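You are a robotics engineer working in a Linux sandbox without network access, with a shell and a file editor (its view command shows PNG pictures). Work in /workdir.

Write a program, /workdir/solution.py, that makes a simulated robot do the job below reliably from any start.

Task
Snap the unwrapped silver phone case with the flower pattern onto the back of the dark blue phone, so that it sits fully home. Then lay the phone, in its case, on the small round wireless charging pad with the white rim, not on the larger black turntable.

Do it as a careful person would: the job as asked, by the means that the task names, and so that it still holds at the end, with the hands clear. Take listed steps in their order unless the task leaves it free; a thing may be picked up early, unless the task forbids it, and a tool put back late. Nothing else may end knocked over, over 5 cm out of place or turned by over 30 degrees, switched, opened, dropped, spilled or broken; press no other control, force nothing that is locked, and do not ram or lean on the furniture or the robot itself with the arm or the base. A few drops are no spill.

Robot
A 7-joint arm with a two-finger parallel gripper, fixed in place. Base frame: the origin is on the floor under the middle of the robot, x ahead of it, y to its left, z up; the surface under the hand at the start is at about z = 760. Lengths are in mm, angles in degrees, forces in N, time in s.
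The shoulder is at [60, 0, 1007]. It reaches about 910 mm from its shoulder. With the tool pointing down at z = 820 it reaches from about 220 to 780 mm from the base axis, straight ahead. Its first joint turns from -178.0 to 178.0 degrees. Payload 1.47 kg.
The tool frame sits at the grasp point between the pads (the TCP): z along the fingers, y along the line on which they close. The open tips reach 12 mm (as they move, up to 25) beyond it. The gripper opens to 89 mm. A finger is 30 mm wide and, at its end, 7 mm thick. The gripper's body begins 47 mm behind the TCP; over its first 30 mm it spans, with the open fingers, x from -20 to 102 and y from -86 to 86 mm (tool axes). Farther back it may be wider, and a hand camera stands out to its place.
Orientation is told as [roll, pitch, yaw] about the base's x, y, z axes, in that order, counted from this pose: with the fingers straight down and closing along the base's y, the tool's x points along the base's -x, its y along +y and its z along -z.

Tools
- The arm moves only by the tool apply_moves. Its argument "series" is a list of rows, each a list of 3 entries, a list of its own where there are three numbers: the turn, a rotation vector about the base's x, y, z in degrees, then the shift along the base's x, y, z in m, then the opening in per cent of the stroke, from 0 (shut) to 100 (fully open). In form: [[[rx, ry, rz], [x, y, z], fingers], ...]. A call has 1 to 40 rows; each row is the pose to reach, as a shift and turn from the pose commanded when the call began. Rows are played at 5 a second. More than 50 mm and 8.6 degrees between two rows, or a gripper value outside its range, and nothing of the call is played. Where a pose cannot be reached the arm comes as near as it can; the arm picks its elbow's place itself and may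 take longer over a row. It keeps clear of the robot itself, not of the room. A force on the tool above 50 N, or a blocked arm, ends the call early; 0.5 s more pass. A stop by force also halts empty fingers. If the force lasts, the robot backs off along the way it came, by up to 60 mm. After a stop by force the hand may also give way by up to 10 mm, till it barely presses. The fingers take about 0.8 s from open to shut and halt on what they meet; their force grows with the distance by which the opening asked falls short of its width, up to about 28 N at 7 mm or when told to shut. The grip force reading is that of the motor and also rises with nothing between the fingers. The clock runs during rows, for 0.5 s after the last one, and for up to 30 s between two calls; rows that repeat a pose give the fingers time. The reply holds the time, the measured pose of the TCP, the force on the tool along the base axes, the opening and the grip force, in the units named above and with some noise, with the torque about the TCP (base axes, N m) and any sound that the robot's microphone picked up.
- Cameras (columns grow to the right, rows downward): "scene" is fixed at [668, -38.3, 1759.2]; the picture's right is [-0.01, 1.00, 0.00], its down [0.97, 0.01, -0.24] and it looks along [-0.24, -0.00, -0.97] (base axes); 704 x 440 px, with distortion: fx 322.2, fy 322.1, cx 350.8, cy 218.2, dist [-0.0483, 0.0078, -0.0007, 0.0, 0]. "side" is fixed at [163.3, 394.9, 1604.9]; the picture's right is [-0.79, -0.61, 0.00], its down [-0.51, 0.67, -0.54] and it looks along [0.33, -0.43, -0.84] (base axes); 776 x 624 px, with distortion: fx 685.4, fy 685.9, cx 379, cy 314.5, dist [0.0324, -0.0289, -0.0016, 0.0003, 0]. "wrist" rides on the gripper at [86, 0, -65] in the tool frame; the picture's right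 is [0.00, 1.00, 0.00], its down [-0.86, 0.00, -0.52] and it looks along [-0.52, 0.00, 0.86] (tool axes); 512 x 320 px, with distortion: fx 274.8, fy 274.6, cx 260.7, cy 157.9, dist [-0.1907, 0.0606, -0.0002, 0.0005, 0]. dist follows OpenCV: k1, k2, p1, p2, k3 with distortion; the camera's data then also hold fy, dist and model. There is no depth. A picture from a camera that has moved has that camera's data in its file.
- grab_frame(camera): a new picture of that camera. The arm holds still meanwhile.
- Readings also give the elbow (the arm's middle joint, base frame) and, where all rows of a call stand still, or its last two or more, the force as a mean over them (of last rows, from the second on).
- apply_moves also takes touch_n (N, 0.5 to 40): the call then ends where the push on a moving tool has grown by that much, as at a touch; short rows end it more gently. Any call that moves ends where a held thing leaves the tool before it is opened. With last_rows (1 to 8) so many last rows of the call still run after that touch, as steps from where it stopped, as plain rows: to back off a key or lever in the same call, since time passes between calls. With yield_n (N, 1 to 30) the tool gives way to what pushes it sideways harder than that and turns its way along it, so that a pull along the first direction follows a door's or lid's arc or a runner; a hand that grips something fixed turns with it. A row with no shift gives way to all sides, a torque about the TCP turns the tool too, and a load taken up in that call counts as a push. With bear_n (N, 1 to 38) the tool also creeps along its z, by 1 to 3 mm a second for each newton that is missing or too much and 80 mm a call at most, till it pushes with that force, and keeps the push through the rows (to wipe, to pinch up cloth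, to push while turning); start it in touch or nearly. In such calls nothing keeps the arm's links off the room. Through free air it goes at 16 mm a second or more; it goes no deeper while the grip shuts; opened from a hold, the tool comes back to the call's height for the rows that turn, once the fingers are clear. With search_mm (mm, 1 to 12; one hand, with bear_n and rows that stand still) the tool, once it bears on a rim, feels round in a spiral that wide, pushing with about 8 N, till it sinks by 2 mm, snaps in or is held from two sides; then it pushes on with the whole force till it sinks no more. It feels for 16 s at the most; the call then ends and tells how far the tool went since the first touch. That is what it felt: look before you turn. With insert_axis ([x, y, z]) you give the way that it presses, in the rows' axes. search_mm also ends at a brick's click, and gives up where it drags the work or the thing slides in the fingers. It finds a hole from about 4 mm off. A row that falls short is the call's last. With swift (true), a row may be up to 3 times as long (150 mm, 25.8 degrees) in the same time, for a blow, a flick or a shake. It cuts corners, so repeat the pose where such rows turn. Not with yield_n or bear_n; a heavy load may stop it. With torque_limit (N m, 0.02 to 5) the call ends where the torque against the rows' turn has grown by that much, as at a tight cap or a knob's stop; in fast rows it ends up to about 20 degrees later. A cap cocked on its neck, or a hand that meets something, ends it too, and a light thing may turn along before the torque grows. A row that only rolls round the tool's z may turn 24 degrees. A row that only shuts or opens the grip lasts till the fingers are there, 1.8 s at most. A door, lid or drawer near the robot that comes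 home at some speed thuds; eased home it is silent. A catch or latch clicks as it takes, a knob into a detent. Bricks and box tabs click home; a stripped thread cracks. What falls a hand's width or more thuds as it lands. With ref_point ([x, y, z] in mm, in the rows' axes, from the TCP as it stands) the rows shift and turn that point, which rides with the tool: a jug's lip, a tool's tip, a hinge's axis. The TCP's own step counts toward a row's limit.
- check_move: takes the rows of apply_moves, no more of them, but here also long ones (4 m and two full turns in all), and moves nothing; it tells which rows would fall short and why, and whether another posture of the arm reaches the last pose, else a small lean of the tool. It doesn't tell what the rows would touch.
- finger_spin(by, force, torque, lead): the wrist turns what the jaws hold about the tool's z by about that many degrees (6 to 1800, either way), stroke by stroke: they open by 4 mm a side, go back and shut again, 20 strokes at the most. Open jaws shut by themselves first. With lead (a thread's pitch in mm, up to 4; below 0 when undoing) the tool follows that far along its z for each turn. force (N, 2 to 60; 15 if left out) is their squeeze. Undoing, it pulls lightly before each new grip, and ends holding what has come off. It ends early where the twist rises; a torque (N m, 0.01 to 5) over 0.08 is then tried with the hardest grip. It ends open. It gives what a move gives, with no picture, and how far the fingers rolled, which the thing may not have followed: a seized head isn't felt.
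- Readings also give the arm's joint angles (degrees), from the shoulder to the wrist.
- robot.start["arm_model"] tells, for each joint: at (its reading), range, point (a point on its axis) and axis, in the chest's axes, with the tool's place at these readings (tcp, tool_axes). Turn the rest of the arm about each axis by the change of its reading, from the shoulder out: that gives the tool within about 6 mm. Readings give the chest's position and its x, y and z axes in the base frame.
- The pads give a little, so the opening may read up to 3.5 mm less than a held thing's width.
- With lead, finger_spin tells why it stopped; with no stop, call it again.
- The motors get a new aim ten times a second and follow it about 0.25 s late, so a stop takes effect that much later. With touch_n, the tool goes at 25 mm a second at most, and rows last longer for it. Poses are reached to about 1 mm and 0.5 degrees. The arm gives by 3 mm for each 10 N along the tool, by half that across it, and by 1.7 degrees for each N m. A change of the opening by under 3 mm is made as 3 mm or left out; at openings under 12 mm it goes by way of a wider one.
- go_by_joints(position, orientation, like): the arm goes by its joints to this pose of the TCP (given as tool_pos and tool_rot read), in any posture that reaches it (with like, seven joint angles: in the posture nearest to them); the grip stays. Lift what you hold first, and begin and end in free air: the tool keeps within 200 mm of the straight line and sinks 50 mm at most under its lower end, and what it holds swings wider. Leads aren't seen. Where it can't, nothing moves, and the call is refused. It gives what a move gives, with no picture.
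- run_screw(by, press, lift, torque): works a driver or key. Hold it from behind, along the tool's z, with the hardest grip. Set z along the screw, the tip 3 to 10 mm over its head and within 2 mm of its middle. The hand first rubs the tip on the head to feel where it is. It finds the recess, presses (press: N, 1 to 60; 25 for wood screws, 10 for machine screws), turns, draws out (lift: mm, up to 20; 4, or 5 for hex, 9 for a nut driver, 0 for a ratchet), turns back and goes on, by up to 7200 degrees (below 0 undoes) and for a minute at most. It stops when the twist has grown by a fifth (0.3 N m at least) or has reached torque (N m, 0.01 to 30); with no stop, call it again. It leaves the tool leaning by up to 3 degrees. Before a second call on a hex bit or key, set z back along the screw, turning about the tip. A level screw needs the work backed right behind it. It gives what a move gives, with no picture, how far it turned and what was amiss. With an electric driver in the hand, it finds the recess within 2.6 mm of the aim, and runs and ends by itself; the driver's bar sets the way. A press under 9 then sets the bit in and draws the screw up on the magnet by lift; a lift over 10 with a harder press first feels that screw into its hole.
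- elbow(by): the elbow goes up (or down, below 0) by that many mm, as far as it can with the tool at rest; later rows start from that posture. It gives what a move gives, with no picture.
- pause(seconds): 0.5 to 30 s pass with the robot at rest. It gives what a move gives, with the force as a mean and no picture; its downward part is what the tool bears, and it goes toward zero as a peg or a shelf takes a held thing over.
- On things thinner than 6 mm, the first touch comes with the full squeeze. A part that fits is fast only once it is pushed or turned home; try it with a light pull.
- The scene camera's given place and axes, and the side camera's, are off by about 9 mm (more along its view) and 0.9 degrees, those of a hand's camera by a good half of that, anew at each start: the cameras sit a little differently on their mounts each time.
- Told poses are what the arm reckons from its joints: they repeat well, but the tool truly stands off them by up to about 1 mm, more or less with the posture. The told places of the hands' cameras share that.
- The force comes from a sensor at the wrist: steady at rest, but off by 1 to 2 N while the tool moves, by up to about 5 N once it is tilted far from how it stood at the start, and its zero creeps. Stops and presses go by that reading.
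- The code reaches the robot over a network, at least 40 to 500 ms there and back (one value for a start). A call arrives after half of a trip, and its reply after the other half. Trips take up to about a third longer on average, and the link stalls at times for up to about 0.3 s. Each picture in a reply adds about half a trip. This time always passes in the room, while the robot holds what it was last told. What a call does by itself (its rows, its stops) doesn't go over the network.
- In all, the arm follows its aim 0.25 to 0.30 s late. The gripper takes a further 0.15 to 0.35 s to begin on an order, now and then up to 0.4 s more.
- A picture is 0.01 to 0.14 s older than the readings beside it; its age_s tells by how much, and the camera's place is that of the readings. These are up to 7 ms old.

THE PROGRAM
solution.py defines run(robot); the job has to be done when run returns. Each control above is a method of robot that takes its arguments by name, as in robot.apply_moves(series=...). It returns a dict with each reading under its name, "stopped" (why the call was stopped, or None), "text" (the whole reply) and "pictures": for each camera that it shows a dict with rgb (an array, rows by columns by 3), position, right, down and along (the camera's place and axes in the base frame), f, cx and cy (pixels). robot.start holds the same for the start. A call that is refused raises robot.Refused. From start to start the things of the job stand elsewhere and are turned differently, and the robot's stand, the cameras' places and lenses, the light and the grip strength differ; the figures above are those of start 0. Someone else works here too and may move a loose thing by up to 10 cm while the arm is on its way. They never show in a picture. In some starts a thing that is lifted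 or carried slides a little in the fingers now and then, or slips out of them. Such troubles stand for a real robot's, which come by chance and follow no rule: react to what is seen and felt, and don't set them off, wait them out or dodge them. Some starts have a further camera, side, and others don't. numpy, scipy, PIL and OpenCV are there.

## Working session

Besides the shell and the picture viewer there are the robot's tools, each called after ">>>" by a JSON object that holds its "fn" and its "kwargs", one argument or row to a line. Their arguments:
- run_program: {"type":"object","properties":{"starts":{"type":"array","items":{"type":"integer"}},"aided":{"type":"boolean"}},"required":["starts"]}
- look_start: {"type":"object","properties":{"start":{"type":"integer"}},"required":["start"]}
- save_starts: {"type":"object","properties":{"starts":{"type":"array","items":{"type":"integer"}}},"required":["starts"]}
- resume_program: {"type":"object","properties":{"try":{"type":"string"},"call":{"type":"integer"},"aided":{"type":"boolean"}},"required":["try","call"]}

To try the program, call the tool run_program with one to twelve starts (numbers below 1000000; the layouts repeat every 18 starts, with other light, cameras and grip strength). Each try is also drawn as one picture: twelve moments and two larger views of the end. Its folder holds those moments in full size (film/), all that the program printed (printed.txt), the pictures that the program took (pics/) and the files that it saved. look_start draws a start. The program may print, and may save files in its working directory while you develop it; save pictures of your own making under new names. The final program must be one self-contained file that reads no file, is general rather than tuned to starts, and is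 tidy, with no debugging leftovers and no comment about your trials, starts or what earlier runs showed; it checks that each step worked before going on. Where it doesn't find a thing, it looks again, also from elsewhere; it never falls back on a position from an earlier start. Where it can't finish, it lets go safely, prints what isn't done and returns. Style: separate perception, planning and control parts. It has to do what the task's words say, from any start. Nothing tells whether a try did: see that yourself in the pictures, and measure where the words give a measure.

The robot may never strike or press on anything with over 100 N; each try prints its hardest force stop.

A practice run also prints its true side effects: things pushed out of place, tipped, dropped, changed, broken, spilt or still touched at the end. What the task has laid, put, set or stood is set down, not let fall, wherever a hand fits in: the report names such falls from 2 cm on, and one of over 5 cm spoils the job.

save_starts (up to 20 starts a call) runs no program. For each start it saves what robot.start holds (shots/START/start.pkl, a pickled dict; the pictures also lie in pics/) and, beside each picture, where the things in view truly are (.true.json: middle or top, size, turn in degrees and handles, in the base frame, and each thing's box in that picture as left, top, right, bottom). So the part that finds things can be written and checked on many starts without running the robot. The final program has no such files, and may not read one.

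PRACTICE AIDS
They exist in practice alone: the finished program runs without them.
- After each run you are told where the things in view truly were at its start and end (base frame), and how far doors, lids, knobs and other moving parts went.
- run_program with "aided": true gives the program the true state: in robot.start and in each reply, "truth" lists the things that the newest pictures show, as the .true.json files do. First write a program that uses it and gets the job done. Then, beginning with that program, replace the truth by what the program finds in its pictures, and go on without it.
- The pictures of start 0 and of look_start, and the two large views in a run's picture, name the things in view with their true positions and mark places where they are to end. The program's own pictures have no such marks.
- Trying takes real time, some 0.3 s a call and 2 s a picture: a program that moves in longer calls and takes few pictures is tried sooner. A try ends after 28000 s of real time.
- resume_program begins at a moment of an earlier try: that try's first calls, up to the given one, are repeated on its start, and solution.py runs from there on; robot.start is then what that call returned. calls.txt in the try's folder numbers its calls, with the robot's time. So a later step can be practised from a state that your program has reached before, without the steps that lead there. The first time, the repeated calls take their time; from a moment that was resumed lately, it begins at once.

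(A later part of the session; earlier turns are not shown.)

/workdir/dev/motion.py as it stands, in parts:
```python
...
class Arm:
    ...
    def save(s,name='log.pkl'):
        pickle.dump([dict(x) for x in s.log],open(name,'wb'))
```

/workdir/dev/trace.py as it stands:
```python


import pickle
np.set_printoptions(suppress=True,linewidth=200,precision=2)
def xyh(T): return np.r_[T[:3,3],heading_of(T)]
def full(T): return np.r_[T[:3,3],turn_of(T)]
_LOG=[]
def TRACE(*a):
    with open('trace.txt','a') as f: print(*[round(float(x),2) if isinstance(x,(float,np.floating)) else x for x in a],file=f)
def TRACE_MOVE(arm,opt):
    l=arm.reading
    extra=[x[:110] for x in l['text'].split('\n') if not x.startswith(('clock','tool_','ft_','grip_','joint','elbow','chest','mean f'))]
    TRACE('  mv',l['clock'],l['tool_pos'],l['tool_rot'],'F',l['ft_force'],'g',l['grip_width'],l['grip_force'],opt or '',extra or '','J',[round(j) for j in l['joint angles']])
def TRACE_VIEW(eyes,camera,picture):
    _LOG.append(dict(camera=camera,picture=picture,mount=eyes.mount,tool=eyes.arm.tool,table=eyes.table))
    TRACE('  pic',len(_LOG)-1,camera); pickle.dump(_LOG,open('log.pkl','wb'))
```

```bash
cd /workdir && cut -c1-200 runs/029_start7777/calls.txt | sed -n 28,90p | tr '\n' ';'; echo; cat dev/build.sh; ls dev; grep -n "TRACE" dev/p4_act.py | head -30
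```

```text
28 49.9 s grab_frame;29 52.4 s apply_moves;30 54.2 s apply_moves;31 55.6 s apply_moves;32 55.9 s grab_frame;33 61.8 s apply_moves;34 62.1 s grab_frame;35 63.4 s apply_moves;36 65.5 s apply_moves;37 67.3 s apply_moves;38 68.7 s apply_moves;39 70.0 s apply_moves;40 71.0 s apply_moves;41 71.3 s grab_frame;42 74.4 s apply_moves;43 76.9 s apply_moves;44 79.1 s apply_moves;45 81.3 s apply_moves;46 83.5 s apply_moves;47 85.2 s apply_moves;48 87.4 s apply_moves;49 88.4 s apply_moves;50 91.5 s apply_moves;51 94.3 s apply_moves;52 94.6 s grab_frame;53 95.2 s grab_frame;54 95.9 s grab_frame;55 100.5 s apply_moves;56 100.8 s grab_frame;57 103.6 s apply_moves;58 103.9 s check_move;59 106.9 s apply_moves;60 108.2 s apply_moves;61 109.2 s apply_moves;62 110.2 s apply_moves;63 111.4 s apply_moves;64 112.8 s pause;65 113.1 s grab_frame;66 115.6 s apply_moves;67 117.4 s apply_moves;68 118.9 s apply_moves;69 119.2 s grab_frame;70 120.8 s pause;71 126.9 s apply_moves;72 127.2 s grab_frame;73 129.4 s apply_moves;74 129.7 s grab_frame;75 130.3 s grab_frame;76 134.8 s apply_moves;77 135.2 s grab_frame;78 137.2 s apply_moves;79 139.0 s apply_moves;80 140.9 s apply_moves;81 142.3 s apply_moves;82 143.5 s apply_moves;83 144.7 s apply_moves;84 145.0 s grab_frame;85 146.7 s apply_moves;
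cd /workdir; cat dev/p1_base.py dev/p2_see.py dev/p3_plan.py dev/p4_act.py dev/trace.py $1 > solution.py; python3 -c "import ast;ast.parse(open('solution.py').read())"
a14.png
a14b.png
ba.py
build.sh
c.png
cal.py
cal2.py
cal_cache.pkl
dump.py
e1.py
e2.py
e3.py
final.py
g14.py
geo.py
lib.py
mont.py
motion.py
p1_base.py
p2_see.py
p3_plan.py
p4_act.py
p4_old.py
p4_v19.py
petal.py
t_coarse.py
top14.png
top15.png
top25.png
top29.png
tr.sh
trace.py
x_arm.py
x_pad.py
x_rec.py
x_res14.py
x_res14b.py
61:        TRACE_MOVE(self, options)
70:        TRACE("load", self.reading["ft_force"], self.reading["ft_torque"])
75:        TRACE("check", verdict["text"])
143:        TRACE_VIEW(self, camera, picture)
156:        TRACE("spot", thing, [(round(s, 2), xyh(f)) for s, f in matches])
193:        TRACE("mount", full(mount), xyh(case), offset)
210:                    TRACE("case", full(case))
225:                TRACE("phone", score, xyh(phone), agreement, oriented is not None)
237:            TRACE("pad", score, None if pad is None else xyh(pad))
289:            TRACE("hover", full(found[0]), shift, turn)
294:        TRACE("down", full(inverse(grip) @ self.arm.tool))
297:            TRACE("blocked", self.arm.reading["ft_torque"], self.arm.reading["ft_force"])
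308:        TRACE("held", found and full(inverse(self.case) @ found[0]), found and found[2].sum(), self.arm.reading["grip_width"])
334:        TRACE("lowered", self.case[2, 3] - goal[2, 3])
381:        TRACE("pressed", self.arm.sound)
495:        TRACE("lean", lean, can_lean)
```

View /workdir/runs/029_start7777/film.png

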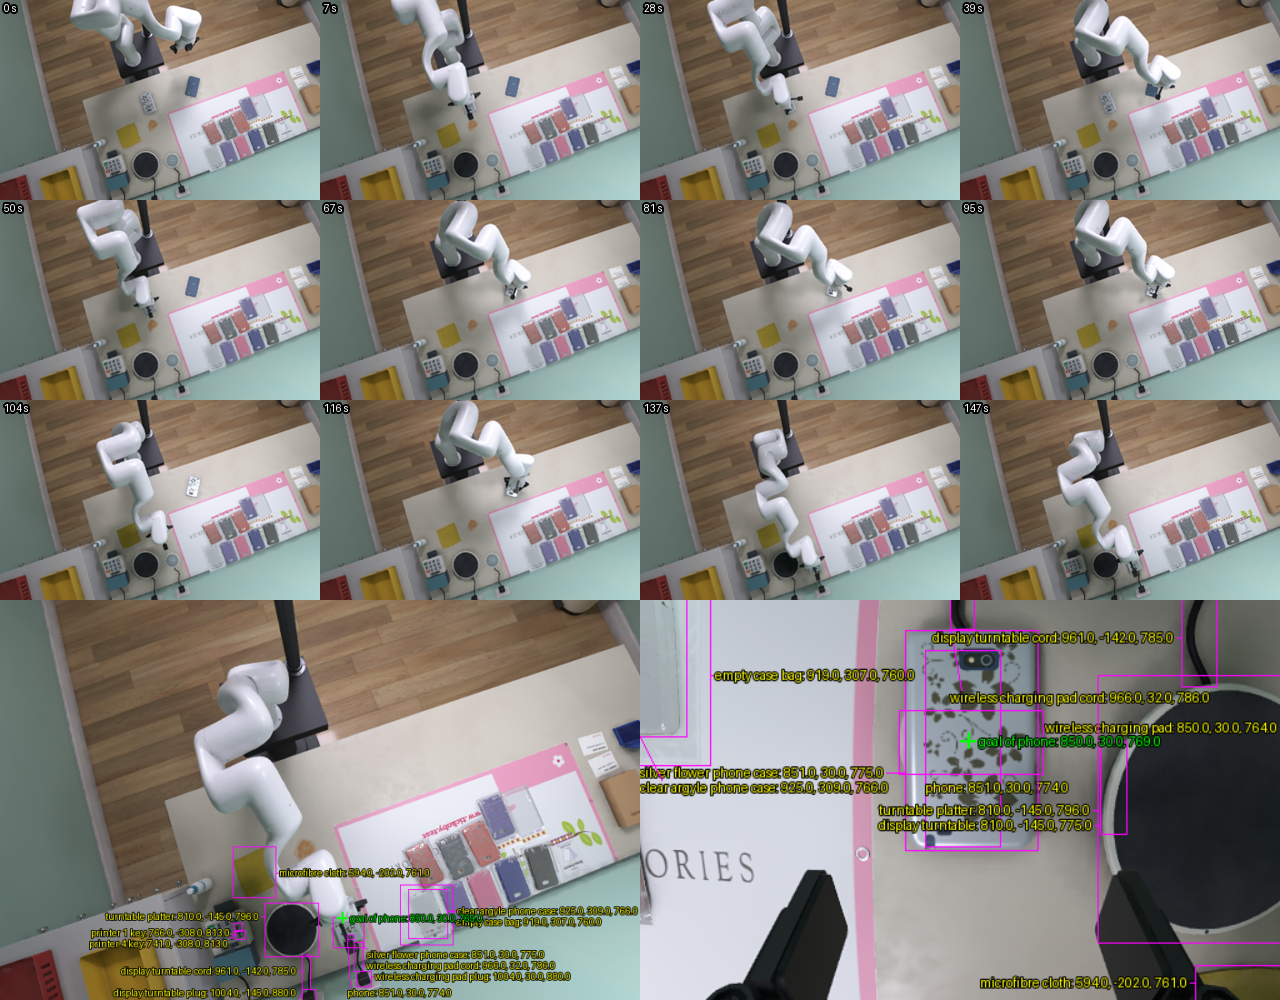

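```bash
cd /workdir && cp solution.py dev/solution_final.py && md5sum solution.py && cat > solution.py <<'E'
def run(robot):
    print("before:", robot.start["ft_force"], robot.start["tool_pos"], robot.start["stopped"])
    r = robot.apply_moves(series=[[[0, 0, 0], [0, 0, 0], 0.0]] * 7, bear_n=30, insert_axis=[0, 0, -1])
    print(r["text"][:700])
E
```

```text
d424abe74b6da48e67b55633a2ab9d92  solution.py
```

>>> {"fn": "resume_program", "kwargs": {
  "try": "029_start7777",
  "call": 46
}}

```text
start 7777: the program ran to its end; ended at 86 s after 1 calls; force stops 0; side effects: case silver is still touched; picture: runs/030_start7777/film.png
truly, at the start (base frame, mm): phone middle [414.0, 344.0, 765.0], turned -124.0 degrees; charging pad top [850.0, 30.0, 769.0], turned -90.0 degrees; silver flower phone case middle [420.0, 0.0, 766.0], turned -90.0 degrees
truly, at the end (base frame, mm): phone middle [416.0, 347.0, 765.0], turned -124.0 degrees; charging pad top [850.0, 30.0, 769.0], turned -90.0 degrees; silver flower phone case middle [416.0, 347.0, 766.0], turned -124.0 degrees; phone power key middle [475.0, 357.0, 764.0], slid to -0.0 (shut 0.0, open 1.0); red flower case bag middle [763.0, 358.0, 767.0]; red flower phone case middle [765.0, 358.0, 767.0], turned -84.0 degrees; black dragon case bag middle [774.0, 473.0, 766.0]; black dragon phone case middle [776.0, 473.0, 767.0], turned -87.0 degrees; red heart case bag middle [763.0, 576.0, 767.0]; red heart phone case middle [765.0, 577.0, 767.0], turned -84.0 degrees; purple star phone case middle [697.0, 667.0, 767.0], turned -88.0 degrees; purple star case bag middle [711.0, 667.0, 766.0]
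truly, parts that move: turntable power key slides from 0 (shut) to 2 (open) mm: -0 at the start, -0 to -0 on the way, -0 at the end; spray pump slides from 0 (shut) to 6 (open) mm: -0 at the start, -0 to -0 on the way, -0 at the end; turntable platter turns from 0 (shut) to 360 (open) degrees: -0 at the start, -0 to -0 on the way, -0 at the end; printer 7 key slides from 0 (shut) to 2 (open) mm: -0 at the start, -0 to -0 on the way, -0 at the end; printer 4 key slides from 0 (shut) to 2 (open) mm: -0 at the start, -0 to -0 on the way, -0 at the end; printer 8 key slides from 0 (shut) to 2 (open) mm: -0 at the start, -0 to -0 on the way, -0 at the end; phone power key slides from 0 (shut) to 1 (open) mm: -0 at the start, -0 to -0 on the way, -0 at the end
before: [-5.1, -5.3, 21.8] [416.1, 346.6, 796.0] None
clock: 85.8
tool_pos: [416.3, 346.4, 795.2]
tool_rot: [0.2, 0.4, -135.9]
ft_force: [-6.4, -8.0, 30.0]
mean force: [-6.19, -7.34, 28.82]
ft_torque: [-0.16, 0.27, 0.0]
grip_width: 0.0
grip_force: 22.2
joint angles: [42.7, 19.9, 1.6, 122.4, -1.2, 37.4, 1.1]
elbow: [169.1, 102.0, 1265.0]
joints allow a turn about the tool's z of: [210.0, -210.0]
chest position: [-0.7, -0.6, 1007.0]
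chest axes: [[1.0, 0.0, 0.0006], [0.0, 1.0, 0.0005], [-0.0006, -0.0005, 1.0]]
heard: snap
```

```bash
cd /workdir && cat > solution.py <<'E'
def run(robot):
    print("stopped:", robot.start["stopped"])
    print(robot.start["text"][:600])
E
```

```text
(no output)
```

>>> {"fn": "resume_program", "kwargs": {
  "try": "029_start7777",
  "call": 47
}}

```text
start 7777: the program ran to its end; ended at 85 s after 0 calls; force stops 1, the hardest at 50 N; side effects: case silver is still touched; picture: runs/031_start7777/film.png
truly, at the start (base frame, mm): phone middle [414.0, 344.0, 765.0], turned -124.0 degrees; charging pad top [850.0, 30.0, 769.0], turned -90.0 degrees; silver flower phone case middle [420.0, 0.0, 766.0], turned -90.0 degrees
truly, at the end (base frame, mm): phone middle [417.0, 348.0, 765.0], turned -124.0 degrees; charging pad top [850.0, 30.0, 769.0], turned -90.0 degrees; silver flower phone case middle [417.0, 348.0, 766.0], turned -124.0 degrees; phone power key middle [475.0, 358.0, 764.0], slid to -0.0 (shut 0.0, open 1.0); red flower case bag middle [763.0, 358.0, 767.0]; red flower phone case middle [765.0, 358.0, 767.0], turned -84.0 degrees; black dragon case bag middle [774.0, 473.0, 766.0]; black dragon phone case middle [776.0, 473.0, 767.0], turned -87.0 degrees; red heart case bag middle [763.0, 576.0, 767.0]; red heart phone case middle [765.0, 577.0, 767.0], turned -84.0 degrees; purple star phone case middle [697.0, 667.0, 767.0], turned -88.0 degrees; purple star case bag middle [711.0, 667.0, 766.0]
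truly, parts that move: phone power key slides from 0 (shut) to 1 (open) mm: -0 at the start, -0 to -0 on the way, -0 at the end
stopped: stopped in row 5: the force on the tool passed its limit at 50 N (the readings are from after the stop); the commanded pose is now the measured one
clock: 85.2
tool_pos: [417.1, 348.2, 795.8]
tool_rot: [0.2, 0.3, -135.9]
ft_force: [-0.7, -1.1, 1.6]
mean force: [-5.66, -6.6, 26.46]
ft_torque: [0.01, 0.04, 0.0]
grip_width: 0.0
grip_force: 22.1
joint angles: [42.6, 20.0, 1.7, 122.0, -1.3, 37.7, 1.1]
elbow: [169.0, 102.0, 1264.0]
joints allow a turn about the tool's z of: [210.0, -210.0]
chest position: [-0.3, -0.2, 1007.0]
chest axes: [[1.0, 0.0, 0.0001], [0.0, 1.0, 0.0001], [-0.0001, -0.0001, 1.0]]
heard: snap
stops so far: 1, the hardest at 50 N
stopped in row 5: the force on the tool passed its limit at 50 N (the readings are from after t
```

```bash
cd /workdir && cp dev/solution_final.py solution.py && md5sum solution.py && grep -nE "open\(|truth|TRACE|pickle|\.json|imwrite|\.save\(" solution.py; grep -c "print(" solution.py; python3 -m py_compile solution.py && echo compiled
```

```text
d424abe74b6da48e67b55633a2ab9d92  solution.py
10
compiled
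```

>>> {"fn": "run_program", "kwargs": {
  "starts": [50004,50005,50007,50008,50009,50010,50012,50014,50016,50020]
}}

```text
start 50004: the program ran to its end; ended at 138 s after 88 calls; force stops 0; side effects: none; picture: runs/032_start50004/film.png
truly, at the start (base frame, mm): phone middle [374.0, 202.0, 765.0], turned 78.0 degrees; charging pad top [850.0, 30.0, 769.0], turned -90.0 degrees; silver flower phone case middle [420.0, 0.0, 766.0], turned -90.0 degrees; red flower phone case middle [766.0, 358.0, 767.0], turned -84.0 degrees; red flower case bag middle [763.0, 357.0, 767.0]
truly, at the end (base frame, mm): phone middle [850.0, 30.0, 774.0], turned 93.0 degrees; charging pad top [850.0, 30.0, 769.0], turned -90.0 degrees; silver flower phone case middle [850.0, 30.0, 775.0], turned 93.0 degrees; wireless charging pad middle [850.0, 30.0, 764.0], turned -90.0 degrees; turntable platter middle [810.0, -145.0, 796.0], turned to -0.0 degrees (shut 0.0, open 360.0); wireless charging pad plug middle [1004.0, 30.0, 880.0], turned -90.0 degrees; wireless charging pad cord middle [966.0, 32.0, 786.0]; display turntable middle [810.0, -145.0, 775.0], turned -90.0 degrees; turntable power key middle [732.0, -145.0, 776.0], slid to -0.0 (shut 0.0, open 2.0); display turntable cord middle [961.0, -142.0, 785.0]; microfibre cloth middle [594.0, -202.0, 761.0], its own corners [[518.0, -136.0, 761.0], [529.0, -274.0, 761.0], [666.0, -267.0, 761.0], [655.0, -130.0, 761.0]], 100% lying open; clear argyle phone case middle [925.0, 309.0, 766.0], turned -88.0 degrees; empty case bag middle [919.0, 307.0, 760.0]; printer 1 key middle [766.0, -308.0, 813.0], slid to -0.0 (shut 0.0, open 2.0); printer 4 key middle [741.0, -308.0, 813.0], slid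 to -0.0 (shut 0.0, open 2.0); printer 7 key middle [716.0, -308.0, 813.0], slid to -0.0 (shut 0.0, open 2.0)
truly, parts that move: turntable power key slides from 0 (shut) to 2 (open) mm: -0 at the start, -0 to -0 on the way, -0 at the end; spray pump slides from 0 (shut) to 6 (open) mm: -0 at the start, -0 to -0 on the way, -0 at the end; turntable platter turns from 0 (shut) to 360 (open) degrees: -0 at the start, -0 to -0 on the way, -0 at the end; printer 7 key slides from 0 (shut) to 2 (open) mm: -0 at the start, -0 to -0 on the way, -0 at the end; printer 4 key slides from 0 (shut) to 2 (open) mm: -0 at the start, -0 to -0 on the way, -0 at the end; printer 8 key slides from 0 (shut) to 2 (open) mm: -0 at the start, -0 to -0 on the way, -0 at the end; phone power key slides from 0 (shut) to 1 (open) mm: -0 at the start, -0 to -0 on the way, -0 at the end; printer 1 key slides from 0 (shut) to 2 (open) mm: -0 at the start, -0 to -0 on the way, -0 at the end
Done: the case is snapped on and the phone lies on the charging pad.

start 50005: the program ran to its end; ended at 136 s after 87 calls; force stops 0; side effects: none; picture: runs/032_start50005/film.png
truly, at the start (base frame, mm): phone middle [414.0, 344.0, 765.0], turned -124.0 degrees; charging pad top [850.0, 30.0, 769.0], turned -90.0 degrees; silver flower phone case middle [420.0, 0.0, 766.0], turned -90.0 degrees
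truly, at the end (base frame, mm): phone middle [850.0, 30.0, 774.0], turned -88.0 degrees; charging pad top [850.0, 30.0, 769.0], turned -90.0 degrees; silver flower phone case middle [850.0, 30.0, 775.0], turned -88.0 degrees; wireless charging pad middle [850.0, 30.0, 764.0], turned -90.0 degrees; wireless charging pad plug middle [1004.0, 30.0, 880.0], turned -90.0 degrees; turntable platter middle [810.0, -145.0, 796.0], turned to -0.0 degrees (shut 0.0, open 360.0); wireless charging pad cord middle [966.0, 32.0, 786.0]; display turntable middle [810.0, -145.0, 775.0], turned -90.0 degrees; display turntable plug middle [1004.0, -145.0, 880.0], turned -90.0 degrees; display turntable cord middle [961.0, -142.0, 785.0]; microfibre cloth middle [594.0, -202.0, 761.0], its own corners [[518.0, -136.0, 761.0], [529.0, -274.0, 761.0], [666.0, -267.0, 761.0], [655.0, -130.0, 761.0]], 100% lying open; clear argyle phone case middle [925.0, 309.0, 766.0], turned -88.0 degrees; empty case bag middle [919.0, 307.0, 760.0]; printer 1 key middle [766.0, -308.0, 813.0], slid to -0.0 (shut 0.0, open 2.0); printer 4 key middle [741.0, -308.0, 813.0], slid to -0.0 (shut 0.0, open 2.0); red flower phone case middle [766.0, 358.0, 767.0], turned -84.0 degrees
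truly, parts that move: turntable power key slides from 0 (shut) to 2 (open) mm: -0 at the start, -0 to -0 on the way, -0 at the end; spray pump slides from 0 (shut) to 6 (open) mm: -0 at the start, -0 to -0 on the way, -0 at the end; turntable platter turns from 0 (shut) to 360 (open) degrees: -0 at the start, -0 to -0 on the way, -0 at the end; printer 7 key slides from 0 (shut) to 2 (open) mm: -0 at the start, -0 to -0 on the way, -0 at the end; printer 4 key slides from 0 (shut) to 2 (open) mm: -0 at the start, -0 to -0 on the way, -0 at the end; printer 8 key slides from 0 (shut) to 2 (open) mm: -0 at the start, -0 to -0 on the way, -0 at the end; printer 1 key slides from 0 (shut) to 2 (open) mm: -0 at the start, -0 to -0 on the way, -0 at the end; printer 2 key slides from 0 (shut) to 2 (open) mm: -0 at the start, -0 to -0 on the way, -0 at the end
Done: the case is snapped on and the phone lies on the charging pad.

start 50007: the program ran to its end; ended at 125 s after 84 calls; force stops 0; side effects: none; picture: runs/032_start50007/film.png
truly, at the start (base frame, mm): phone middle [266.0, 351.0, 765.0], turned 152.0 degrees; charging pad top [800.0, 80.0, 769.0], turned -90.0 degrees; silver flower phone case middle [370.0, 50.0, 766.0], turned -90.0 degrees
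truly, at the end (base frame, mm): phone middle [801.0, 80.0, 774.0], turned 97.0 degrees; charging pad top [800.0, 80.0, 769.0], turned -90.0 degrees; silver flower phone case middle [801.0, 80.0, 775.0], turned 97.0 degrees; wireless charging pad middle [800.0, 80.0, 764.0], turned -90.0 degrees; wireless charging pad plug middle [954.0, 80.0, 880.0], turned -90.0 degrees; turntable platter middle [760.0, -95.0, 796.0], turned to -0.0 degrees (shut 0.0, open 360.0); wireless charging pad cord middle [916.0, 82.0, 786.0]; display turntable middle [760.0, -95.0, 775.0], turned -90.0 degrees; display turntable plug middle [954.0, -95.0, 880.0], turned -90.0 degrees; display turntable cord middle [911.0, -92.0, 785.0]; clear argyle phone case middle [875.0, 359.0, 766.0], turned -88.0 degrees; empty case bag middle [869.0, 357.0, 760.0]; microfibre cloth middle [544.0, -152.0, 761.0], its own corners [[468.0, -86.0, 761.0], [479.0, -224.0, 761.0], [616.0, -217.0, 761.0], [605.0, -80.0, 761.0]], 100% lying open; printer 1 key middle [716.0, -258.0, 813.0], slid to -0.0 (shut 0.0, open 2.0); printer 4 key middle [691.0, -258.0, 813.0], slid to -0.0 (shut 0.0, open 2.0); printer 7 key middle [666.0, -258.0, 813.0], slid to -0.0 (shut 0.0, open 2.0)
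truly, parts that move: turntable power key slides from 0 (shut) to 2 (open) mm: -0 at the start, -0 to -0 on the way, -0 at the end; spray pump slides from 0 (shut) to 6 (open) mm: -0 at the start, -0 to -0 on the way, -0 at the end; turntable platter turns from 0 (shut) to 360 (open) degrees: -0 at the start, -0 to -0 on the way, -0 at the end; printer 7 key slides from 0 (shut) to 2 (open) mm: -0 at the start, -0 to -0 on the way, -0 at the end; printer 4 key slides from 0 (shut) to 2 (open) mm: -0 at the start, -0 to -0 on the way, -0 at the end; printer 8 key slides from 0 (shut) to 2 (open) mm: -0 at the start, -0 to -0 on the way, -0 at the end; phone power key slides from 0 (shut) to 1 (open) mm: -0 at the start, -0 to -0 on the way, -0 at the end; printer 1 key slides from 0 (shut) to 2 (open) mm: -0 at the start, -0 to -0 on the way, -0 at the end
Done: the case is snapped on and the phone lies on the charging pad.

start 50008: the program ran to its end; ended at 124 s after 88 calls; force stops 0; side effects: none; picture: runs/032_start50008/film.png
truly, at the start (base frame, mm): phone middle [617.0, 224.0, 765.0], turned -120.0 degrees; charging pad top [800.0, 30.0, 769.0], turned -90.0 degrees; silver flower phone case middle [370.0, 0.0, 766.0], turned -90.0 degrees; microfibre cloth middle [544.0, -202.0, 761.0], its own corners [[468.0, -136.0, 761.0], [479.0, -274.0, 761.0], [616.0, -267.0, 761.0], [605.0, -130.0, 761.0]], 100% lying open; turntable power key middle [682.0, -145.0, 776.0], slid to -0.0 (shut 0.0, open 2.0); turntable platter middle [760.0, -145.0, 796.0], turned to -0.0 degrees (shut 0.0, open 360.0); spray pump middle [525.0, -385.0, 891.0], slid to -0.0 (shut 0.0, open 6.0); display turntable middle [760.0, -145.0, 775.0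], turned -90.0 degrees; printer 7 key middle [666.0, -308.0, 813.0], slid to -0.0 (shut 0.0, open 2.0); wireless charging pad middle [800.0, 30.0, 764.0], turned -90.0 degrees; screen cleaner spray middle [525.0, -385.0, 819.0], turned -90.0 degrees; printer 4 key middle [691.0, -308.0, 813.0], slid to -0.0 (shut 0.0, open 2.0)
truly, at the end (base frame, mm): phone middle [800.0, 30.0, 774.0], turned -88.0 degrees; charging pad top [800.0, 30.0, 769.0], turned -90.0 degrees; silver flower phone case middle [800.0, 30.0, 775.0], turned -88.0 degrees; wireless charging pad middle [800.0, 30.0, 764.0], turned -90.0 degrees; wireless charging pad plug middle [954.0, 30.0, 880.0], turned -90.0 degrees; wireless charging pad cord middle [916.0, 32.0, 786.0]; turntable platter middle [760.0, -145.0, 796.0], turned to -0.0 degrees (shut 0.0, open 360.0); display turntable middle [760.0, -145.0, 775.0], turned -90.0 degrees; display turntable plug middle [954.0, -145.0, 880.0], turned -90.0 degrees; display turntable cord middle [911.0, -142.0, 785.0]; clear argyle phone case middle [875.0, 309.0, 766.0], turned -88.0 degrees; empty case bag middle [869.0, 307.0, 760.0]; microfibre cloth middle [544.0, -202.0, 761.0], its own corners [[468.0, -136.0, 761.0], [479.0, -274.0, 761.0], [616.0, -267.0, 761.0], [605.0, -130.0, 761.0]], 100% lying open; printer 1 key middle [716.0, -308.0, 813.0], slid to -0.0 (shut 0.0, open 2.0); printer 4 key middle [691.0, -308.0, 813.0], slid to -0.0 (shut 0.0, open 2.0); red flower phone case middle [716.0, 358.0, 767.0], turned -84.0 degrees
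truly, parts that move: turntable power key slides from 0 (shut) to 2 (open) mm: -0 at the start, -0 to -0 on the way, -0 at the end; turntable platter turns from 0 (shut) to 360 (open) degrees: -0 at the start, -0 to -0 on the way, -0 at the end; spray pump slides from 0 (shut) to 6 (open) mm: -0 at the start, -0 to -0 on the way, -0 at the end; printer 7 key slides from 0 (shut) to 2 (open) mm: -0 at the start, -0 to -0 on the way, -0 at the end; printer 4 key slides from 0 (shut) to 2 (open) mm: -0 at the start, -0 to -0 on the way, -0 at the end; printer 8 key slides from 0 (shut) to 2 (open) mm: -0 at the start, -0 to -0 on the way, -0 at the end; volume down key slides from 0 (shut) to 1 (open) mm: -0 at the start, -0 to -0 on the way, -0 at the end; volume up key slides from 0 (shut) to 1 (open) mm: -0 at the start, -0 to -0 on the way, -0 at the end
Done: the case is snapped on and the phone lies on the charging pad.

start 50009: the program ran to its end; ended at 189 s after 125 calls; force stops 0; side effects: none; picture: runs/032_start50009/film.png
truly, at the start (base frame, mm): phone middle [324.0, 191.0, 765.0], turned 174.0 degrees; charging pad top [850.0, 80.0, 769.0], turned -90.0 degrees; silver flower phone case middle [420.0, 50.0, 766.0], turned -90.0 degrees; microfibre cloth middle [594.0, -152.0, 761.0], its own corners [[518.0, -86.0, 761.0], [529.0, -224.0, 761.0], [666.0, -217.0, 761.0], [655.0, -80.0, 761.0]], 100% lying open; spray pump middle [575.0, -335.0, 891.0], slid to -0.0 (shut 0.0, open 6.0); screen cleaner spray middle [575.0, -335.0, 819.0], turned -90.0 degrees; turntable power key middle [732.0, -95.0, 776.0], slid to -0.0 (shut 0.0, open 2.0); printer 7 key middle [716.0, -258.0, 813.0], slid to -0.0 (shut 0.0,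 open 2.0); printer 8 key middle [716.0, -286.0, 813.0], slid to -0.0 (shut 0.0, open 2.0); printer 4 key middle [741.0, -258.0, 813.0], slid to -0.0 (shut 0.0, open 2.0); printer 9 key middle [716.0, -314.0, 813.0], slid to -0.0 (shut 0.0, open 2.0); printer 5 key middle [741.0, -286.0, 813.0], slid to -0.0 (shut 0.0, open 2.0); turntable platter middle [810.0, -95.0, 796.0], turned to -0.0 degrees (shut 0.0, open 360.0); printer 1 key middle [766.0, -258.0, 813.0], slid to -0.0 (shut 0.0, open 2.0); display turntable middle [810.0, -95.0, 775.0], turned -90.0 degrees; printer 6 key middle [741.0, -314.0, 813.0], slid to -0.0 (shut 0.0, open 2.0)
truly, at the end (base frame, mm): phone middle [849.0, 79.0, 774.0], turned 96.0 degrees; charging pad top [850.0, 80.0, 769.0], turned -90.0 degrees; silver flower phone case middle [849.0, 79.0, 775.0], turned 96.0 degrees; wireless charging pad middle [850.0, 80.0, 764.0], turned -90.0 degrees; turntable platter middle [810.0, -95.0, 796.0], turned to -0.0 degrees (shut 0.0, open 360.0); wireless charging pad plug middle [1004.0, 80.0, 880.0], turned -90.0 degrees; wireless charging pad cord middle [965.0, 82.0, 786.0]; display turntable middle [810.0, -95.0, 775.0], turned -90.0 degrees; turntable power key middle [732.0, -95.0, 776.0], slid to -0.0 (shut 0.0, open 2.0); display turntable plug middle [1004.0, -95.0, 880.0], turned -90.0 degrees; display turntable cord middle [961.0, -92.0, 785.0]; microfibre cloth middle [594.0, -152.0, 761.0], its own corners [[518.0, -86.0, 761.0], [529.0, -224.0, 761.0], [666.0, -217.0, 761.0], [655.0, -80.0, 761.0]], 100% lying open; clear argyle phone case middle [925.0, 359.0, 766.0], turned -88.0 degrees; empty case bag middle [919.0, 357.0, 760.0]; printer 1 key middle [766.0, -258.0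, 813.0], slid to -0.0 (shut 0.0, open 2.0); printer 4 key middle [741.0, -258.0, 813.0], slid to -0.0 (shut 0.0, open 2.0)
truly, parts that move: spray pump slides from 0 (shut) to 6 (open) mm: -0 at the start, -0 to -0 on the way, -0 at the end; turntable power key slides from 0 (shut) to 2 (open) mm: -0 at the start, -0 to -0 on the way, -0 at the end; printer 7 key slides from 0 (shut) to 2 (open) mm: -0 at the start, -0 to -0 on the way, -0 at the end; printer 8 key slides from 0 (shut) to 2 (open) mm: -0 at the start, -0 to -0 on the way, -0 at the end; printer 4 key slides from 0 (shut) to 2 (open) mm: -0 at the start, -0 to -0 on the way, -0 at the end; printer 9 key slides from 0 (shut) to 2 (open) mm: -0 at the start, -0 to -0 on the way, -0 at the end; printer 5 key slides from 0 (shut) to 2 (open) mm: -0 at the start, -0 to -0 on the way, -0 at the end; turntable platter turns from 0 (shut) to 360 (open) degrees: -0 at the start, -0 to -0 on the way, -0 at the end
Setback: stopped in row 7: the held thing left the tool; the commanded pose is now the measured one.
Done: the case is snapped on and the phone lies on the charging pad.

start 50010: the program ran to its end; ended at 149 s after 86 calls; force stops 0; side effects: none; picture: runs/032_start50010/film.png
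truly, at the start (base frame, mm): phone middle [285.0, 310.0, 765.0], turned -120.0 degrees; charging pad top [800.0, 80.0, 769.0], turned -90.0 degrees; silver flower phone case middle [370.0, 50.0, 766.0], turned -90.0 degrees; microfibre cloth middle [544.0, -152.0, 761.0], its own corners [[468.0, -86.0, 761.0], [479.0, -224.0, 761.0], [616.0, -217.0, 761.0], [605.0, -80.0, 761.0]], 100% lying open; wireless charging pad middle [800.0, 80.0, 764.0], turned -90.0 degrees; turntable platter middle [760.0, -95.0, 796.0], turned to -0.0 degrees (shut 0.0, open 360.0); display turntable middle [760.0, -95.0, 775.0], turned -90.0 degrees; red flower phone case middle [716.0, 408.0, 767.0], turned -84.0 degrees; red flower case bag middle [713.0, 407.0, 767.0]; printer 7 key middle [666.0, -258.0, 813.0], slid to -0.0 (shut 0.0, open 2.0)
truly, at the end (base frame, mm): phone middle [800.0, 81.0, 774.0], turned -84.0 degrees; charging pad top [800.0, 80.0, 769.0], turned -90.0 degrees; silver flower phone case middle [800.0, 81.0, 775.0], turned -84.0 degrees; wireless charging pad middle [800.0, 80.0, 764.0], turned -90.0 degrees; wireless charging pad plug middle [954.0, 80.0, 880.0], turned -90.0 degrees; wireless charging pad cord middle [916.0, 82.0, 786.0]; turntable platter middle [760.0, -95.0, 796.0], turned to -0.0 degrees (shut 0.0, open 360.0); display turntable middle [760.0, -95.0, 775.0], turned -90.0 degrees; display turntable plug middle [954.0, -95.0, 880.0], turned -90.0 degrees; display turntable cord middle [911.0, -92.0, 785.0]; clear argyle phone case middle [875.0, 359.0, 766.0], turned -88.0 degrees; empty case bag middle [869.0, 357.0, 760.0]; microfibre cloth middle [544.0, -152.0, 761.0], its own corners [[468.0, -86.0, 761.0], [479.0, -224.0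, 761.0], [616.0, -217.0, 761.0], [605.0, -80.0, 761.0]], 100% lying open; printer 1 key middle [716.0, -258.0, 813.0], slid to -0.0 (shut 0.0, open 2.0); printer 4 key middle [691.0, -258.0, 813.0], slid to -0.0 (shut 0.0, open 2.0); red flower phone case middle [716.0, 408.0, 767.0], turned -84.0 degrees
truly, parts that move: turntable platter turns from 0 (shut) to 360 (open) degrees: -0 at the start, -0 to -0 on the way, -0 at the end; printer 7 key slides from 0 (shut) to 2 (open) mm: -0 at the start, -0 to -0 on the way, -0 at the end; spray pump slides from 0 (shut) to 6 (open) mm: -0 at the start, -0 to -0 on the way, -0 at the end; printer 4 key slides from 0 (shut) to 2 (open) mm: -0 at the start, -0 to -0 on the way, -0 at the end; printer 8 key slides from 0 (shut) to 2 (open) mm: -0 at the start, -0 to -0 on the way, -0 at the end; volume up key slides from 0 (shut) to 1 (open) mm: -0 at the start, -0 to -0 on the way, -0 at the end; volume down key slides from 0 (shut) to 1 (open) mm: -0 at the start, -0 to -0 on the way, -0 at the end; printer 1 key slides from 0 (shut) to 2 (open) mm: -0 at the start, -0 to -0 on the way, -0 at the end
Done: the case is snapped on and the phone lies on the charging pad.

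start 50012: the program ran to its end; ended at 132 s after 86 calls; force stops 0; side effects: none; picture: runs/032_start50012/film.png
truly, at the start (base frame, mm): phone middle [536.0, 96.0, 765.0], turned 81.0 degrees; charging pad top [800.0, 130.0, 769.0], turned -90.0 degrees; spray pump middle [525.0, -285.0, 891.0], slid to -0.0 (shut 0.0, open 6.0); screen cleaner spray middle [525.0, -285.0, 819.0], turned -90.0 degrees; microfibre cloth middle [544.0, -102.0, 761.0], its own corners [[468.0, -36.0, 761.0], [479.0, -174.0, 761.0], [616.0, -167.0, 761.0], [605.0, -30.0, 761.0]], 100% lying open; printer 7 key middle [666.0, -208.0, 813.0], slid to -0.0 (shut 0.0, open 2.0); printer 8 key middle [666.0, -236.0, 813.0], slid to -0.0 (shut 0.0, open 2.0); printer 9 key middle [666.0, -264.0, 813.0], slid to -0.0 (shut 0.0, open 2.0); printer 4 key middle [691.0, -208.0, 813.0], slid to -0.0 (shut 0.0, open 2.0); printer 5 key middle [691.0, -236.0, 813.0], slid to -0.0 (shut 0.0, open 2.0); printer print key middle [666.0, -292.0, 813.0], slid to -0.0 (shut 0.0, open 2.0); printer 6 key middle [691.0, -264.0, 813.0], slid to -0.0 (shut 0.0, open 2.0); printer 1 key middle [716.0, -208.0, 813.0], slid to -0.0 (shut 0.0, open 2.0); silver flower phone case middle [370.0, 100.0, 766.0], turned -90.0 degrees; printer 2 key middle [716.0, -236.0, 813.0], slid to -0.0 (shut 0.0, open 2.0); turntable power key middle [682.0, -45.0, 776.0], slid to -0.0 (shut 0.0, open 2.0)
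truly, at the end (base frame, mm): phone middle [801.0, 129.0, 774.0], turned 100.0 degrees; charging pad top [800.0, 130.0, 769.0], turned -90.0 degrees; silver flower phone case middle [801.0, 129.0, 775.0], turned 100.0 degrees; wireless charging pad middle [800.0, 130.0, 764.0], turned -90.0 degrees; wireless charging pad plug middle [954.0, 130.0, 880.0], turned -90.0 degrees; turntable platter middle [760.0, -45.0, 796.0], turned to -0.0 degrees (shut 0.0, open 360.0); wireless charging pad cord middle [916.0, 132.0, 786.0]; display turntable middle [760.0, -45.0, 775.0], turned -90.0 degrees; turntable power key middle [682.0, -45.0, 776.0], slid to -0.0 (shut 0.0, open 2.0); display turntable plug middle [954.0, -45.0, 880.0], turned -90.0 degrees; display turntable cord middle [911.0, -42.0, 785.0]; clear argyle phone case middle [875.0, 409.0, 766.0], turned -88.0 degrees; empty case bag middle [869.0, 407.0, 760.0]; microfibre cloth middle [544.0, -102.0, 761.0], its own corners [[468.0, -36.0, 761.0], [479.0, -174.0, 761.0], [616.0, -167.0, 761.0], [605.0, -30.0, 761.0]], 100% lying open; printer 1 key middle [716.0, -208.0, 813.0], slid to -0.0 (shut 0.0, open 2.0); printer 4 key middle [691.0, -208.0, 813.0], slid to -0.0 (shut 0.0, open 2.0)
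truly, parts that move: spray pump slides from 0 (shut) to 6 (open) mm: -0 at the start, -0 to -0 on the way, -0 at the end; printer 7 key slides from 0 (shut) to 2 (open) mm: -0 at the start, -0 to -0 on the way, -0 at the end; printer 8 key slides from 0 (shut) to 2 (open) mm: -0 at the start, -0 to -0 on the way, -0 at the end; printer 9 key slides from 0 (shut) to 2 (open) mm: -0 at the start, -0 to -0 on the way, -0 at the end; printer 4 key slides from 0 (shut) to 2 (open) mm: -0 at the start, -0 to -0 on the way, -0 at the end; printer 5 key slides from 0 (shut) to 2 (open) mm: -0 at the start, -0 to -0 on the way, -0 at the end; printer print key slides from 0 (shut) to 2 (open) mm: -0 at the start, -0 to -0 on the way, -0 at the end; printer 6 key slides from 0 (shut) to 2 (open) mm: -0 at the start, -0 to -0 on the way, -0 at the end
Done: the case is snapped on and the phone lies on the charging pad.

start 50014: the program ran to its end; ended at 150 s after 87 calls; force stops 0; side effects: none; picture: runs/032_start50014/film.png
truly, at the start (base frame, mm): phone middle [437.0, 328.0, 765.0], turned -123.0 degrees; charging pad top [800.0, 80.0, 769.0], turned -90.0 degrees; silver flower phone case middle [370.0, 50.0, 766.0], turned -90.0 degrees; microfibre cloth middle [544.0, -152.0, 761.0], its own corners [[468.0, -86.0, 761.0], [479.0, -224.0, 761.0], [616.0, -217.0, 761.0], [605.0, -80.0, 761.0]], 100% lying open; volume up key middle [451.0, 271.0, 764.0], slid to -0.0 (shut 0.0, open 1.0); volume down key middle [441.0, 277.0, 764.0], slid to -0.0 (shut 0.0, open 1.0); turntable power key middle [682.0, -95.0, 776.0], slid to -0.0 (shut 0.0, open 2.0); phone power key middle [495.0, 339.0, 764.0], slid to -0.0 (shut 0.0, open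 1.0); turntable platter middle [760.0, -95.0, 796.0], turned to -0.0 degrees (shut 0.0, open 360.0); display turntable middle [760.0, -95.0, 775.0], turned -90.0 degrees; spray pump middle [525.0, -335.0, 891.0], slid to -0.0 (shut 0.0, open 6.0); printer 7 key middle [666.0, -258.0, 813.0], slid to -0.0 (shut 0.0, open 2.0); wireless charging pad middle [800.0, 80.0, 764.0], turned -90.0 degrees; printer 4 key middle [691.0, -258.0, 813.0], slid to -0.0 (shut 0.0, open 2.0); screen cleaner spray middle [525.0, -335.0, 819.0], turned -90.0 degrees; printer 8 key middle [666.0, -286.0, 813.0], slid to -0.0 (shut 0.0, open 2.0)
truly, at the end (base frame, mm): phone middle [800.0, 80.0, 774.0], turned -84.0 degrees; charging pad top [800.0, 80.0, 769.0], turned -90.0 degrees; silver flower phone case middle [800.0, 80.0, 775.0], turned -84.0 degrees; wireless charging pad middle [800.0, 80.0, 764.0], turned -90.0 degrees; phone power key middle [839.0, 125.0, 773.0], slid to -0.0 (shut 0.0, open 1.0); wireless charging pad plug middle [954.0, 80.0, 880.0], turned -90.0 degrees; turntable platter middle [760.0, -95.0, 796.0], turned to -0.0 degrees (shut 0.0, open 360.0); wireless charging pad cord middle [916.0, 82.0, 786.0]; display turntable middle [760.0, -95.0, 775.0], turned -90.0 degrees; display turntable plug middle [954.0, -95.0, 880.0], turned -90.0 degrees; display turntable cord middle [911.0, -92.0, 785.0]; clear argyle phone case middle [875.0, 359.0, 766.0], turned -88.0 degrees; empty case bag middle [869.0, 357.0, 760.0]; microfibre cloth middle [544.0, -152.0, 761.0], its own corners [[468.0, -86.0, 761.0], [479.0, -224.0, 761.0], [616.0, -217.0, 761.0], [605.0, -80.0, 761.0]], 100% lying open; printer 1 key middle [716.0, -258.0, 813.0], slid to -0.0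 (shut 0.0, open 2.0); printer 4 key middle [691.0, -258.0, 813.0], slid to -0.0 (shut 0.0, open 2.0)
truly, parts that move: volume up key slides from 0 (shut) to 1 (open) mm: -0 at the start, -0 to -0 on the way, -0 at the end; volume down key slides from 0 (shut) to 1 (open) mm: -0 at the start, -0 to -0 on the way, -0 at the end; turntable power key slides from 0 (shut) to 2 (open) mm: -0 at the start, -0 to -0 on the way, -0 at the end; phone power key slides from 0 (shut) to 1 (open) mm: -0 at the start, -0 to -0 on the way, -0 at the end; turntable platter turns from 0 (shut) to 360 (open) degrees: -0 at the start, -0 to -0 on the way, -0 at the end; spray pump slides from 0 (shut) to 6 (open) mm: -0 at the start, -0 to -0 on the way, -0 at the end; printer 7 key slides from 0 (shut) to 2 (open) mm: -0 at the start, -0 to -0 on the way, -0 at the end; printer 4 key slides from 0 (shut) to 2 (open) mm: -0 at the start, -0 to -0 on the way, -0 at the end
Done: the case is snapped on and the phone lies on the charging pad.

start 50016: the program ran to its end; ended at 130 s after 85 calls; force stops 0; side effects: none; picture: runs/032_start50016/film.png
truly, at the start (base frame, mm): phone middle [507.0, 261.0, 765.0], turned 49.0 degrees; charging pad top [800.0, 80.0, 769.0], turned -90.0 degrees; silver flower phone case middle [370.0, 50.0, 766.0], turned -90.0 degrees
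truly, at the end (base frame, mm): phone middle [800.0, 80.0, 774.0], turned 96.0 degrees; charging pad top [800.0, 80.0, 769.0], turned -90.0 degrees; silver flower phone case middle [800.0, 80.0, 775.0], turned 96.0 degrees; wireless charging pad middle [800.0, 80.0, 764.0], turned -90.0 degrees; wireless charging pad plug middle [954.0, 80.0, 880.0], turned -90.0 degrees; wireless charging pad cord middle [916.0, 82.0, 786.0]; turntable platter middle [760.0, -95.0, 796.0], turned to -0.0 degrees (shut 0.0, open 360.0); display turntable middle [760.0, -95.0, 775.0], turned -90.0 degrees; display turntable plug middle [954.0, -95.0, 880.0], turned -90.0 degrees; display turntable cord middle [911.0, -92.0, 785.0]; clear argyle phone case middle [875.0, 359.0, 766.0], turned -88.0 degrees; empty case bag middle [869.0, 357.0, 760.0]; microfibre cloth middle [544.0, -152.0, 761.0], its own corners [[468.0, -86.0, 761.0], [479.0, -224.0, 761.0], [616.0, -217.0, 761.0], [605.0, -80.0, 761.0]], 100% lying open; printer 1 key middle [716.0, -258.0, 813.0], slid to -0.0 (shut 0.0, open 2.0); printer 4 key middle [691.0, -258.0, 813.0], slid to -0.0 (shut 0.0, open 2.0); red flower phone case middle [716.0, 408.0, 767.0], turned -84.0 degrees
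truly, parts that move: turntable power key slides from 0 (shut) to 2 (open) mm: -0 at the start, -0 to -0 on the way, -0 at the end; spray pump slides from 0 (shut) to 6 (open) mm: -0 at the start, -0 to -0 on the way, -0 at the end; turntable platter turns from 0 (shut) to 360 (open) degrees: -0 at the start, -0 to -0 on the way, -0 at the end; printer 7 key slides from 0 (shut) to 2 (open) mm: -0 at the start, -0 to -0 on the way, -0 at the end; printer 4 key slides from 0 (shut) to 2 (open) mm: -0 at the start, -0 to -0 on the way, -0 at the end; printer 8 key slides from 0 (shut) to 2 (open) mm: -0 at the start, -0 to -0 on the way, -0 at the end; printer 1 key slides from 0 (shut) to 2 (open) mm: -0 at the start, -0 to -0 on the way, -0 at the end; printer 5 key slides from 0 (shut) to 2 (open) mm: -0 at the start, -0 to -0 on the way, -0 at the end
Done: the case is snapped on and the phone lies on the charging pad.

start 50020: the program ran to its end; ended at 124 s after 86 calls; force stops 0; side effects: none; picture: runs/032_start50020/film.png
truly, at the start (base frame, mm): phone middle [422.0, 315.0, 765.0], turned -87.0 degrees; charging pad top [800.0, 80.0, 769.0], turned -90.0 degrees; phone power key middle [463.0, 358.0, 764.0], slid to -0.0 (shut 0.0, open 1.0); silver flower phone case middle [370.0, 50.0, 766.0], turned -90.0 degrees
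truly, at the end (base frame, mm): phone middle [800.0, 80.0, 774.0], turned -84.0 degrees; charging pad top [800.0, 80.0, 769.0], turned -90.0 degrees; silver flower phone case middle [800.0, 80.0, 775.0], turned -84.0 degrees; wireless charging pad middle [800.0, 80.0, 764.0], turned -90.0 degrees; phone power key middle [838.0, 125.0, 773.0], slid to -0.0 (shut 0.0, open 1.0); wireless charging pad plug middle [954.0, 80.0, 880.0], turned -90.0 degrees; wireless charging pad cord middle [916.0, 82.0, 786.0]; turntable platter middle [760.0, -95.0, 796.0], turned to -0.0 degrees (shut 0.0, open 360.0); display turntable middle [760.0, -95.0, 775.0], turned -90.0 degrees; display turntable plug middle [954.0, -95.0, 880.0], turned -90.0 degrees; display turntable cord middle [911.0, -92.0, 785.0]; clear argyle phone case middle [875.0, 359.0, 766.0], turned -88.0 degrees; empty case bag middle [869.0, 357.0, 760.0]; microfibre cloth middle [544.0, -152.0, 761.0], its own corners [[468.0, -86.0, 761.0], [479.0, -224.0, 761.0], [616.0, -217.0, 761.0], [605.0, -80.0, 761.0]], 100% lying open; printer 1 key middle [716.0, -258.0, 813.0], slid to -0.0 (shut 0.0, open 2.0); printer 4 key middle [691.0, -258.0, 813.0], slid to -0.0 (shut 0.0, open 2.0)
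truly, parts that move: phone power key slides from 0 (shut) to 1 (open) mm: -0 at the start, -0 to -0 on the way, -0 at the end; turntable power key slides from 0 (shut) to 2 (open) mm: -0 at the start, -0 to -0 on the way, -0 at the end; spray pump slides from 0 (shut) to 6 (open) mm: -0 at the start, -0 to -0 on the way, -0 at the end; volume down key slides from 0 (shut) to 1 (open) mm: -0 at the start, -0 to -0 on the way, -0 at the end; volume up key slides from 0 (shut) to 1 (open) mm: -0 at the start, -0 to -0 on the way, -0 at the end; turntable platter turns from 0 (shut) to 360 (open) degrees: -0 at the start, -0 to -0 on the way, -0 at the end; printer 7 key slides from 0 (shut) to 2 (open) mm: -0 at the start, -0 to -0 on the way, -0 at the end; printer 4 key slides from 0 (shut) to 2 (open) mm: -0 at the start, -0 to -0 on the way, -0 at the end
Done: the case is snapped on and the phone lies on the charging pad.
```

```bash
cd /workdir && md5sum solution.py runs/032_start50020/solution.py runs/028_start300/solution.py && grep -H Setback runs/028_*/printed.txt runs/029_*/printed.txt runs/032_*/printed.txt | cut -c1-110; python3 - <<'E'
from PIL import Image, ImageDraw
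import glob,os
ds=sorted(glob.glob('runs/028_*')+glob.glob('runs/029_*')+glob.glob('runs/032_*'))
W,H=224,224
cols=7; rows=(len(ds)+cols-1)//cols
im=Image.new('RGB',(W*cols,H*rows))
for i,d in enumerate(ds):
    f=sorted(glob.glob(d+'/pics/*_wrist.png'))[-1]
    a=Image.open(f).convert('RGB').crop((96,0,416,320)).resize((W,H))
    ImageDraw.Draw(a).text((4,4),d.split('start')[1],fill=(255,0,0))
    im.paste(a,((i%cols)*W,(i//cols)*H))
im.save('/tmp/ends.png'); print(len(ds))
E
```

```text
d424abe74b6da48e67b55633a2ab9d92  solution.py
d424abe74b6da48e67b55633a2ab9d92  runs/032_start50020/solution.py
d424abe74b6da48e67b55633a2ab9d92  runs/028_start300/solution.py
runs/028_start303/printed.txt:Setback: the case does not meet the phone where it was.
runs/028_start303/printed.txt:Setback: stopped in row 23: the held thing left the tool; the commanded pose is 
runs/028_start305/printed.txt:Setback: stopped in row 17: the held thing left the tool; the commanded pose is 
runs/028_start305/printed.txt:Setback: stopped in row 1: the held thing left the tool; the commanded pose is n
runs/028_start305/printed.txt:Setback: the case is not in the fingers.
runs/028_start308/printed.txt:Setback: stopped in row 12: the held thing left the tool; the commanded pose is 
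runs/028_start310/printed.txt:Setback: stopped in row 23: the held thing left the tool; the commanded pose is 
runs/029_start317/printed.txt:Setback: stopped in row 3: the held thing left the tool; the commanded pose is n
runs/032_start50009/printed.txt:Setback: stopped in row 7: the held thing left the tool; the commanded pose is
34
```

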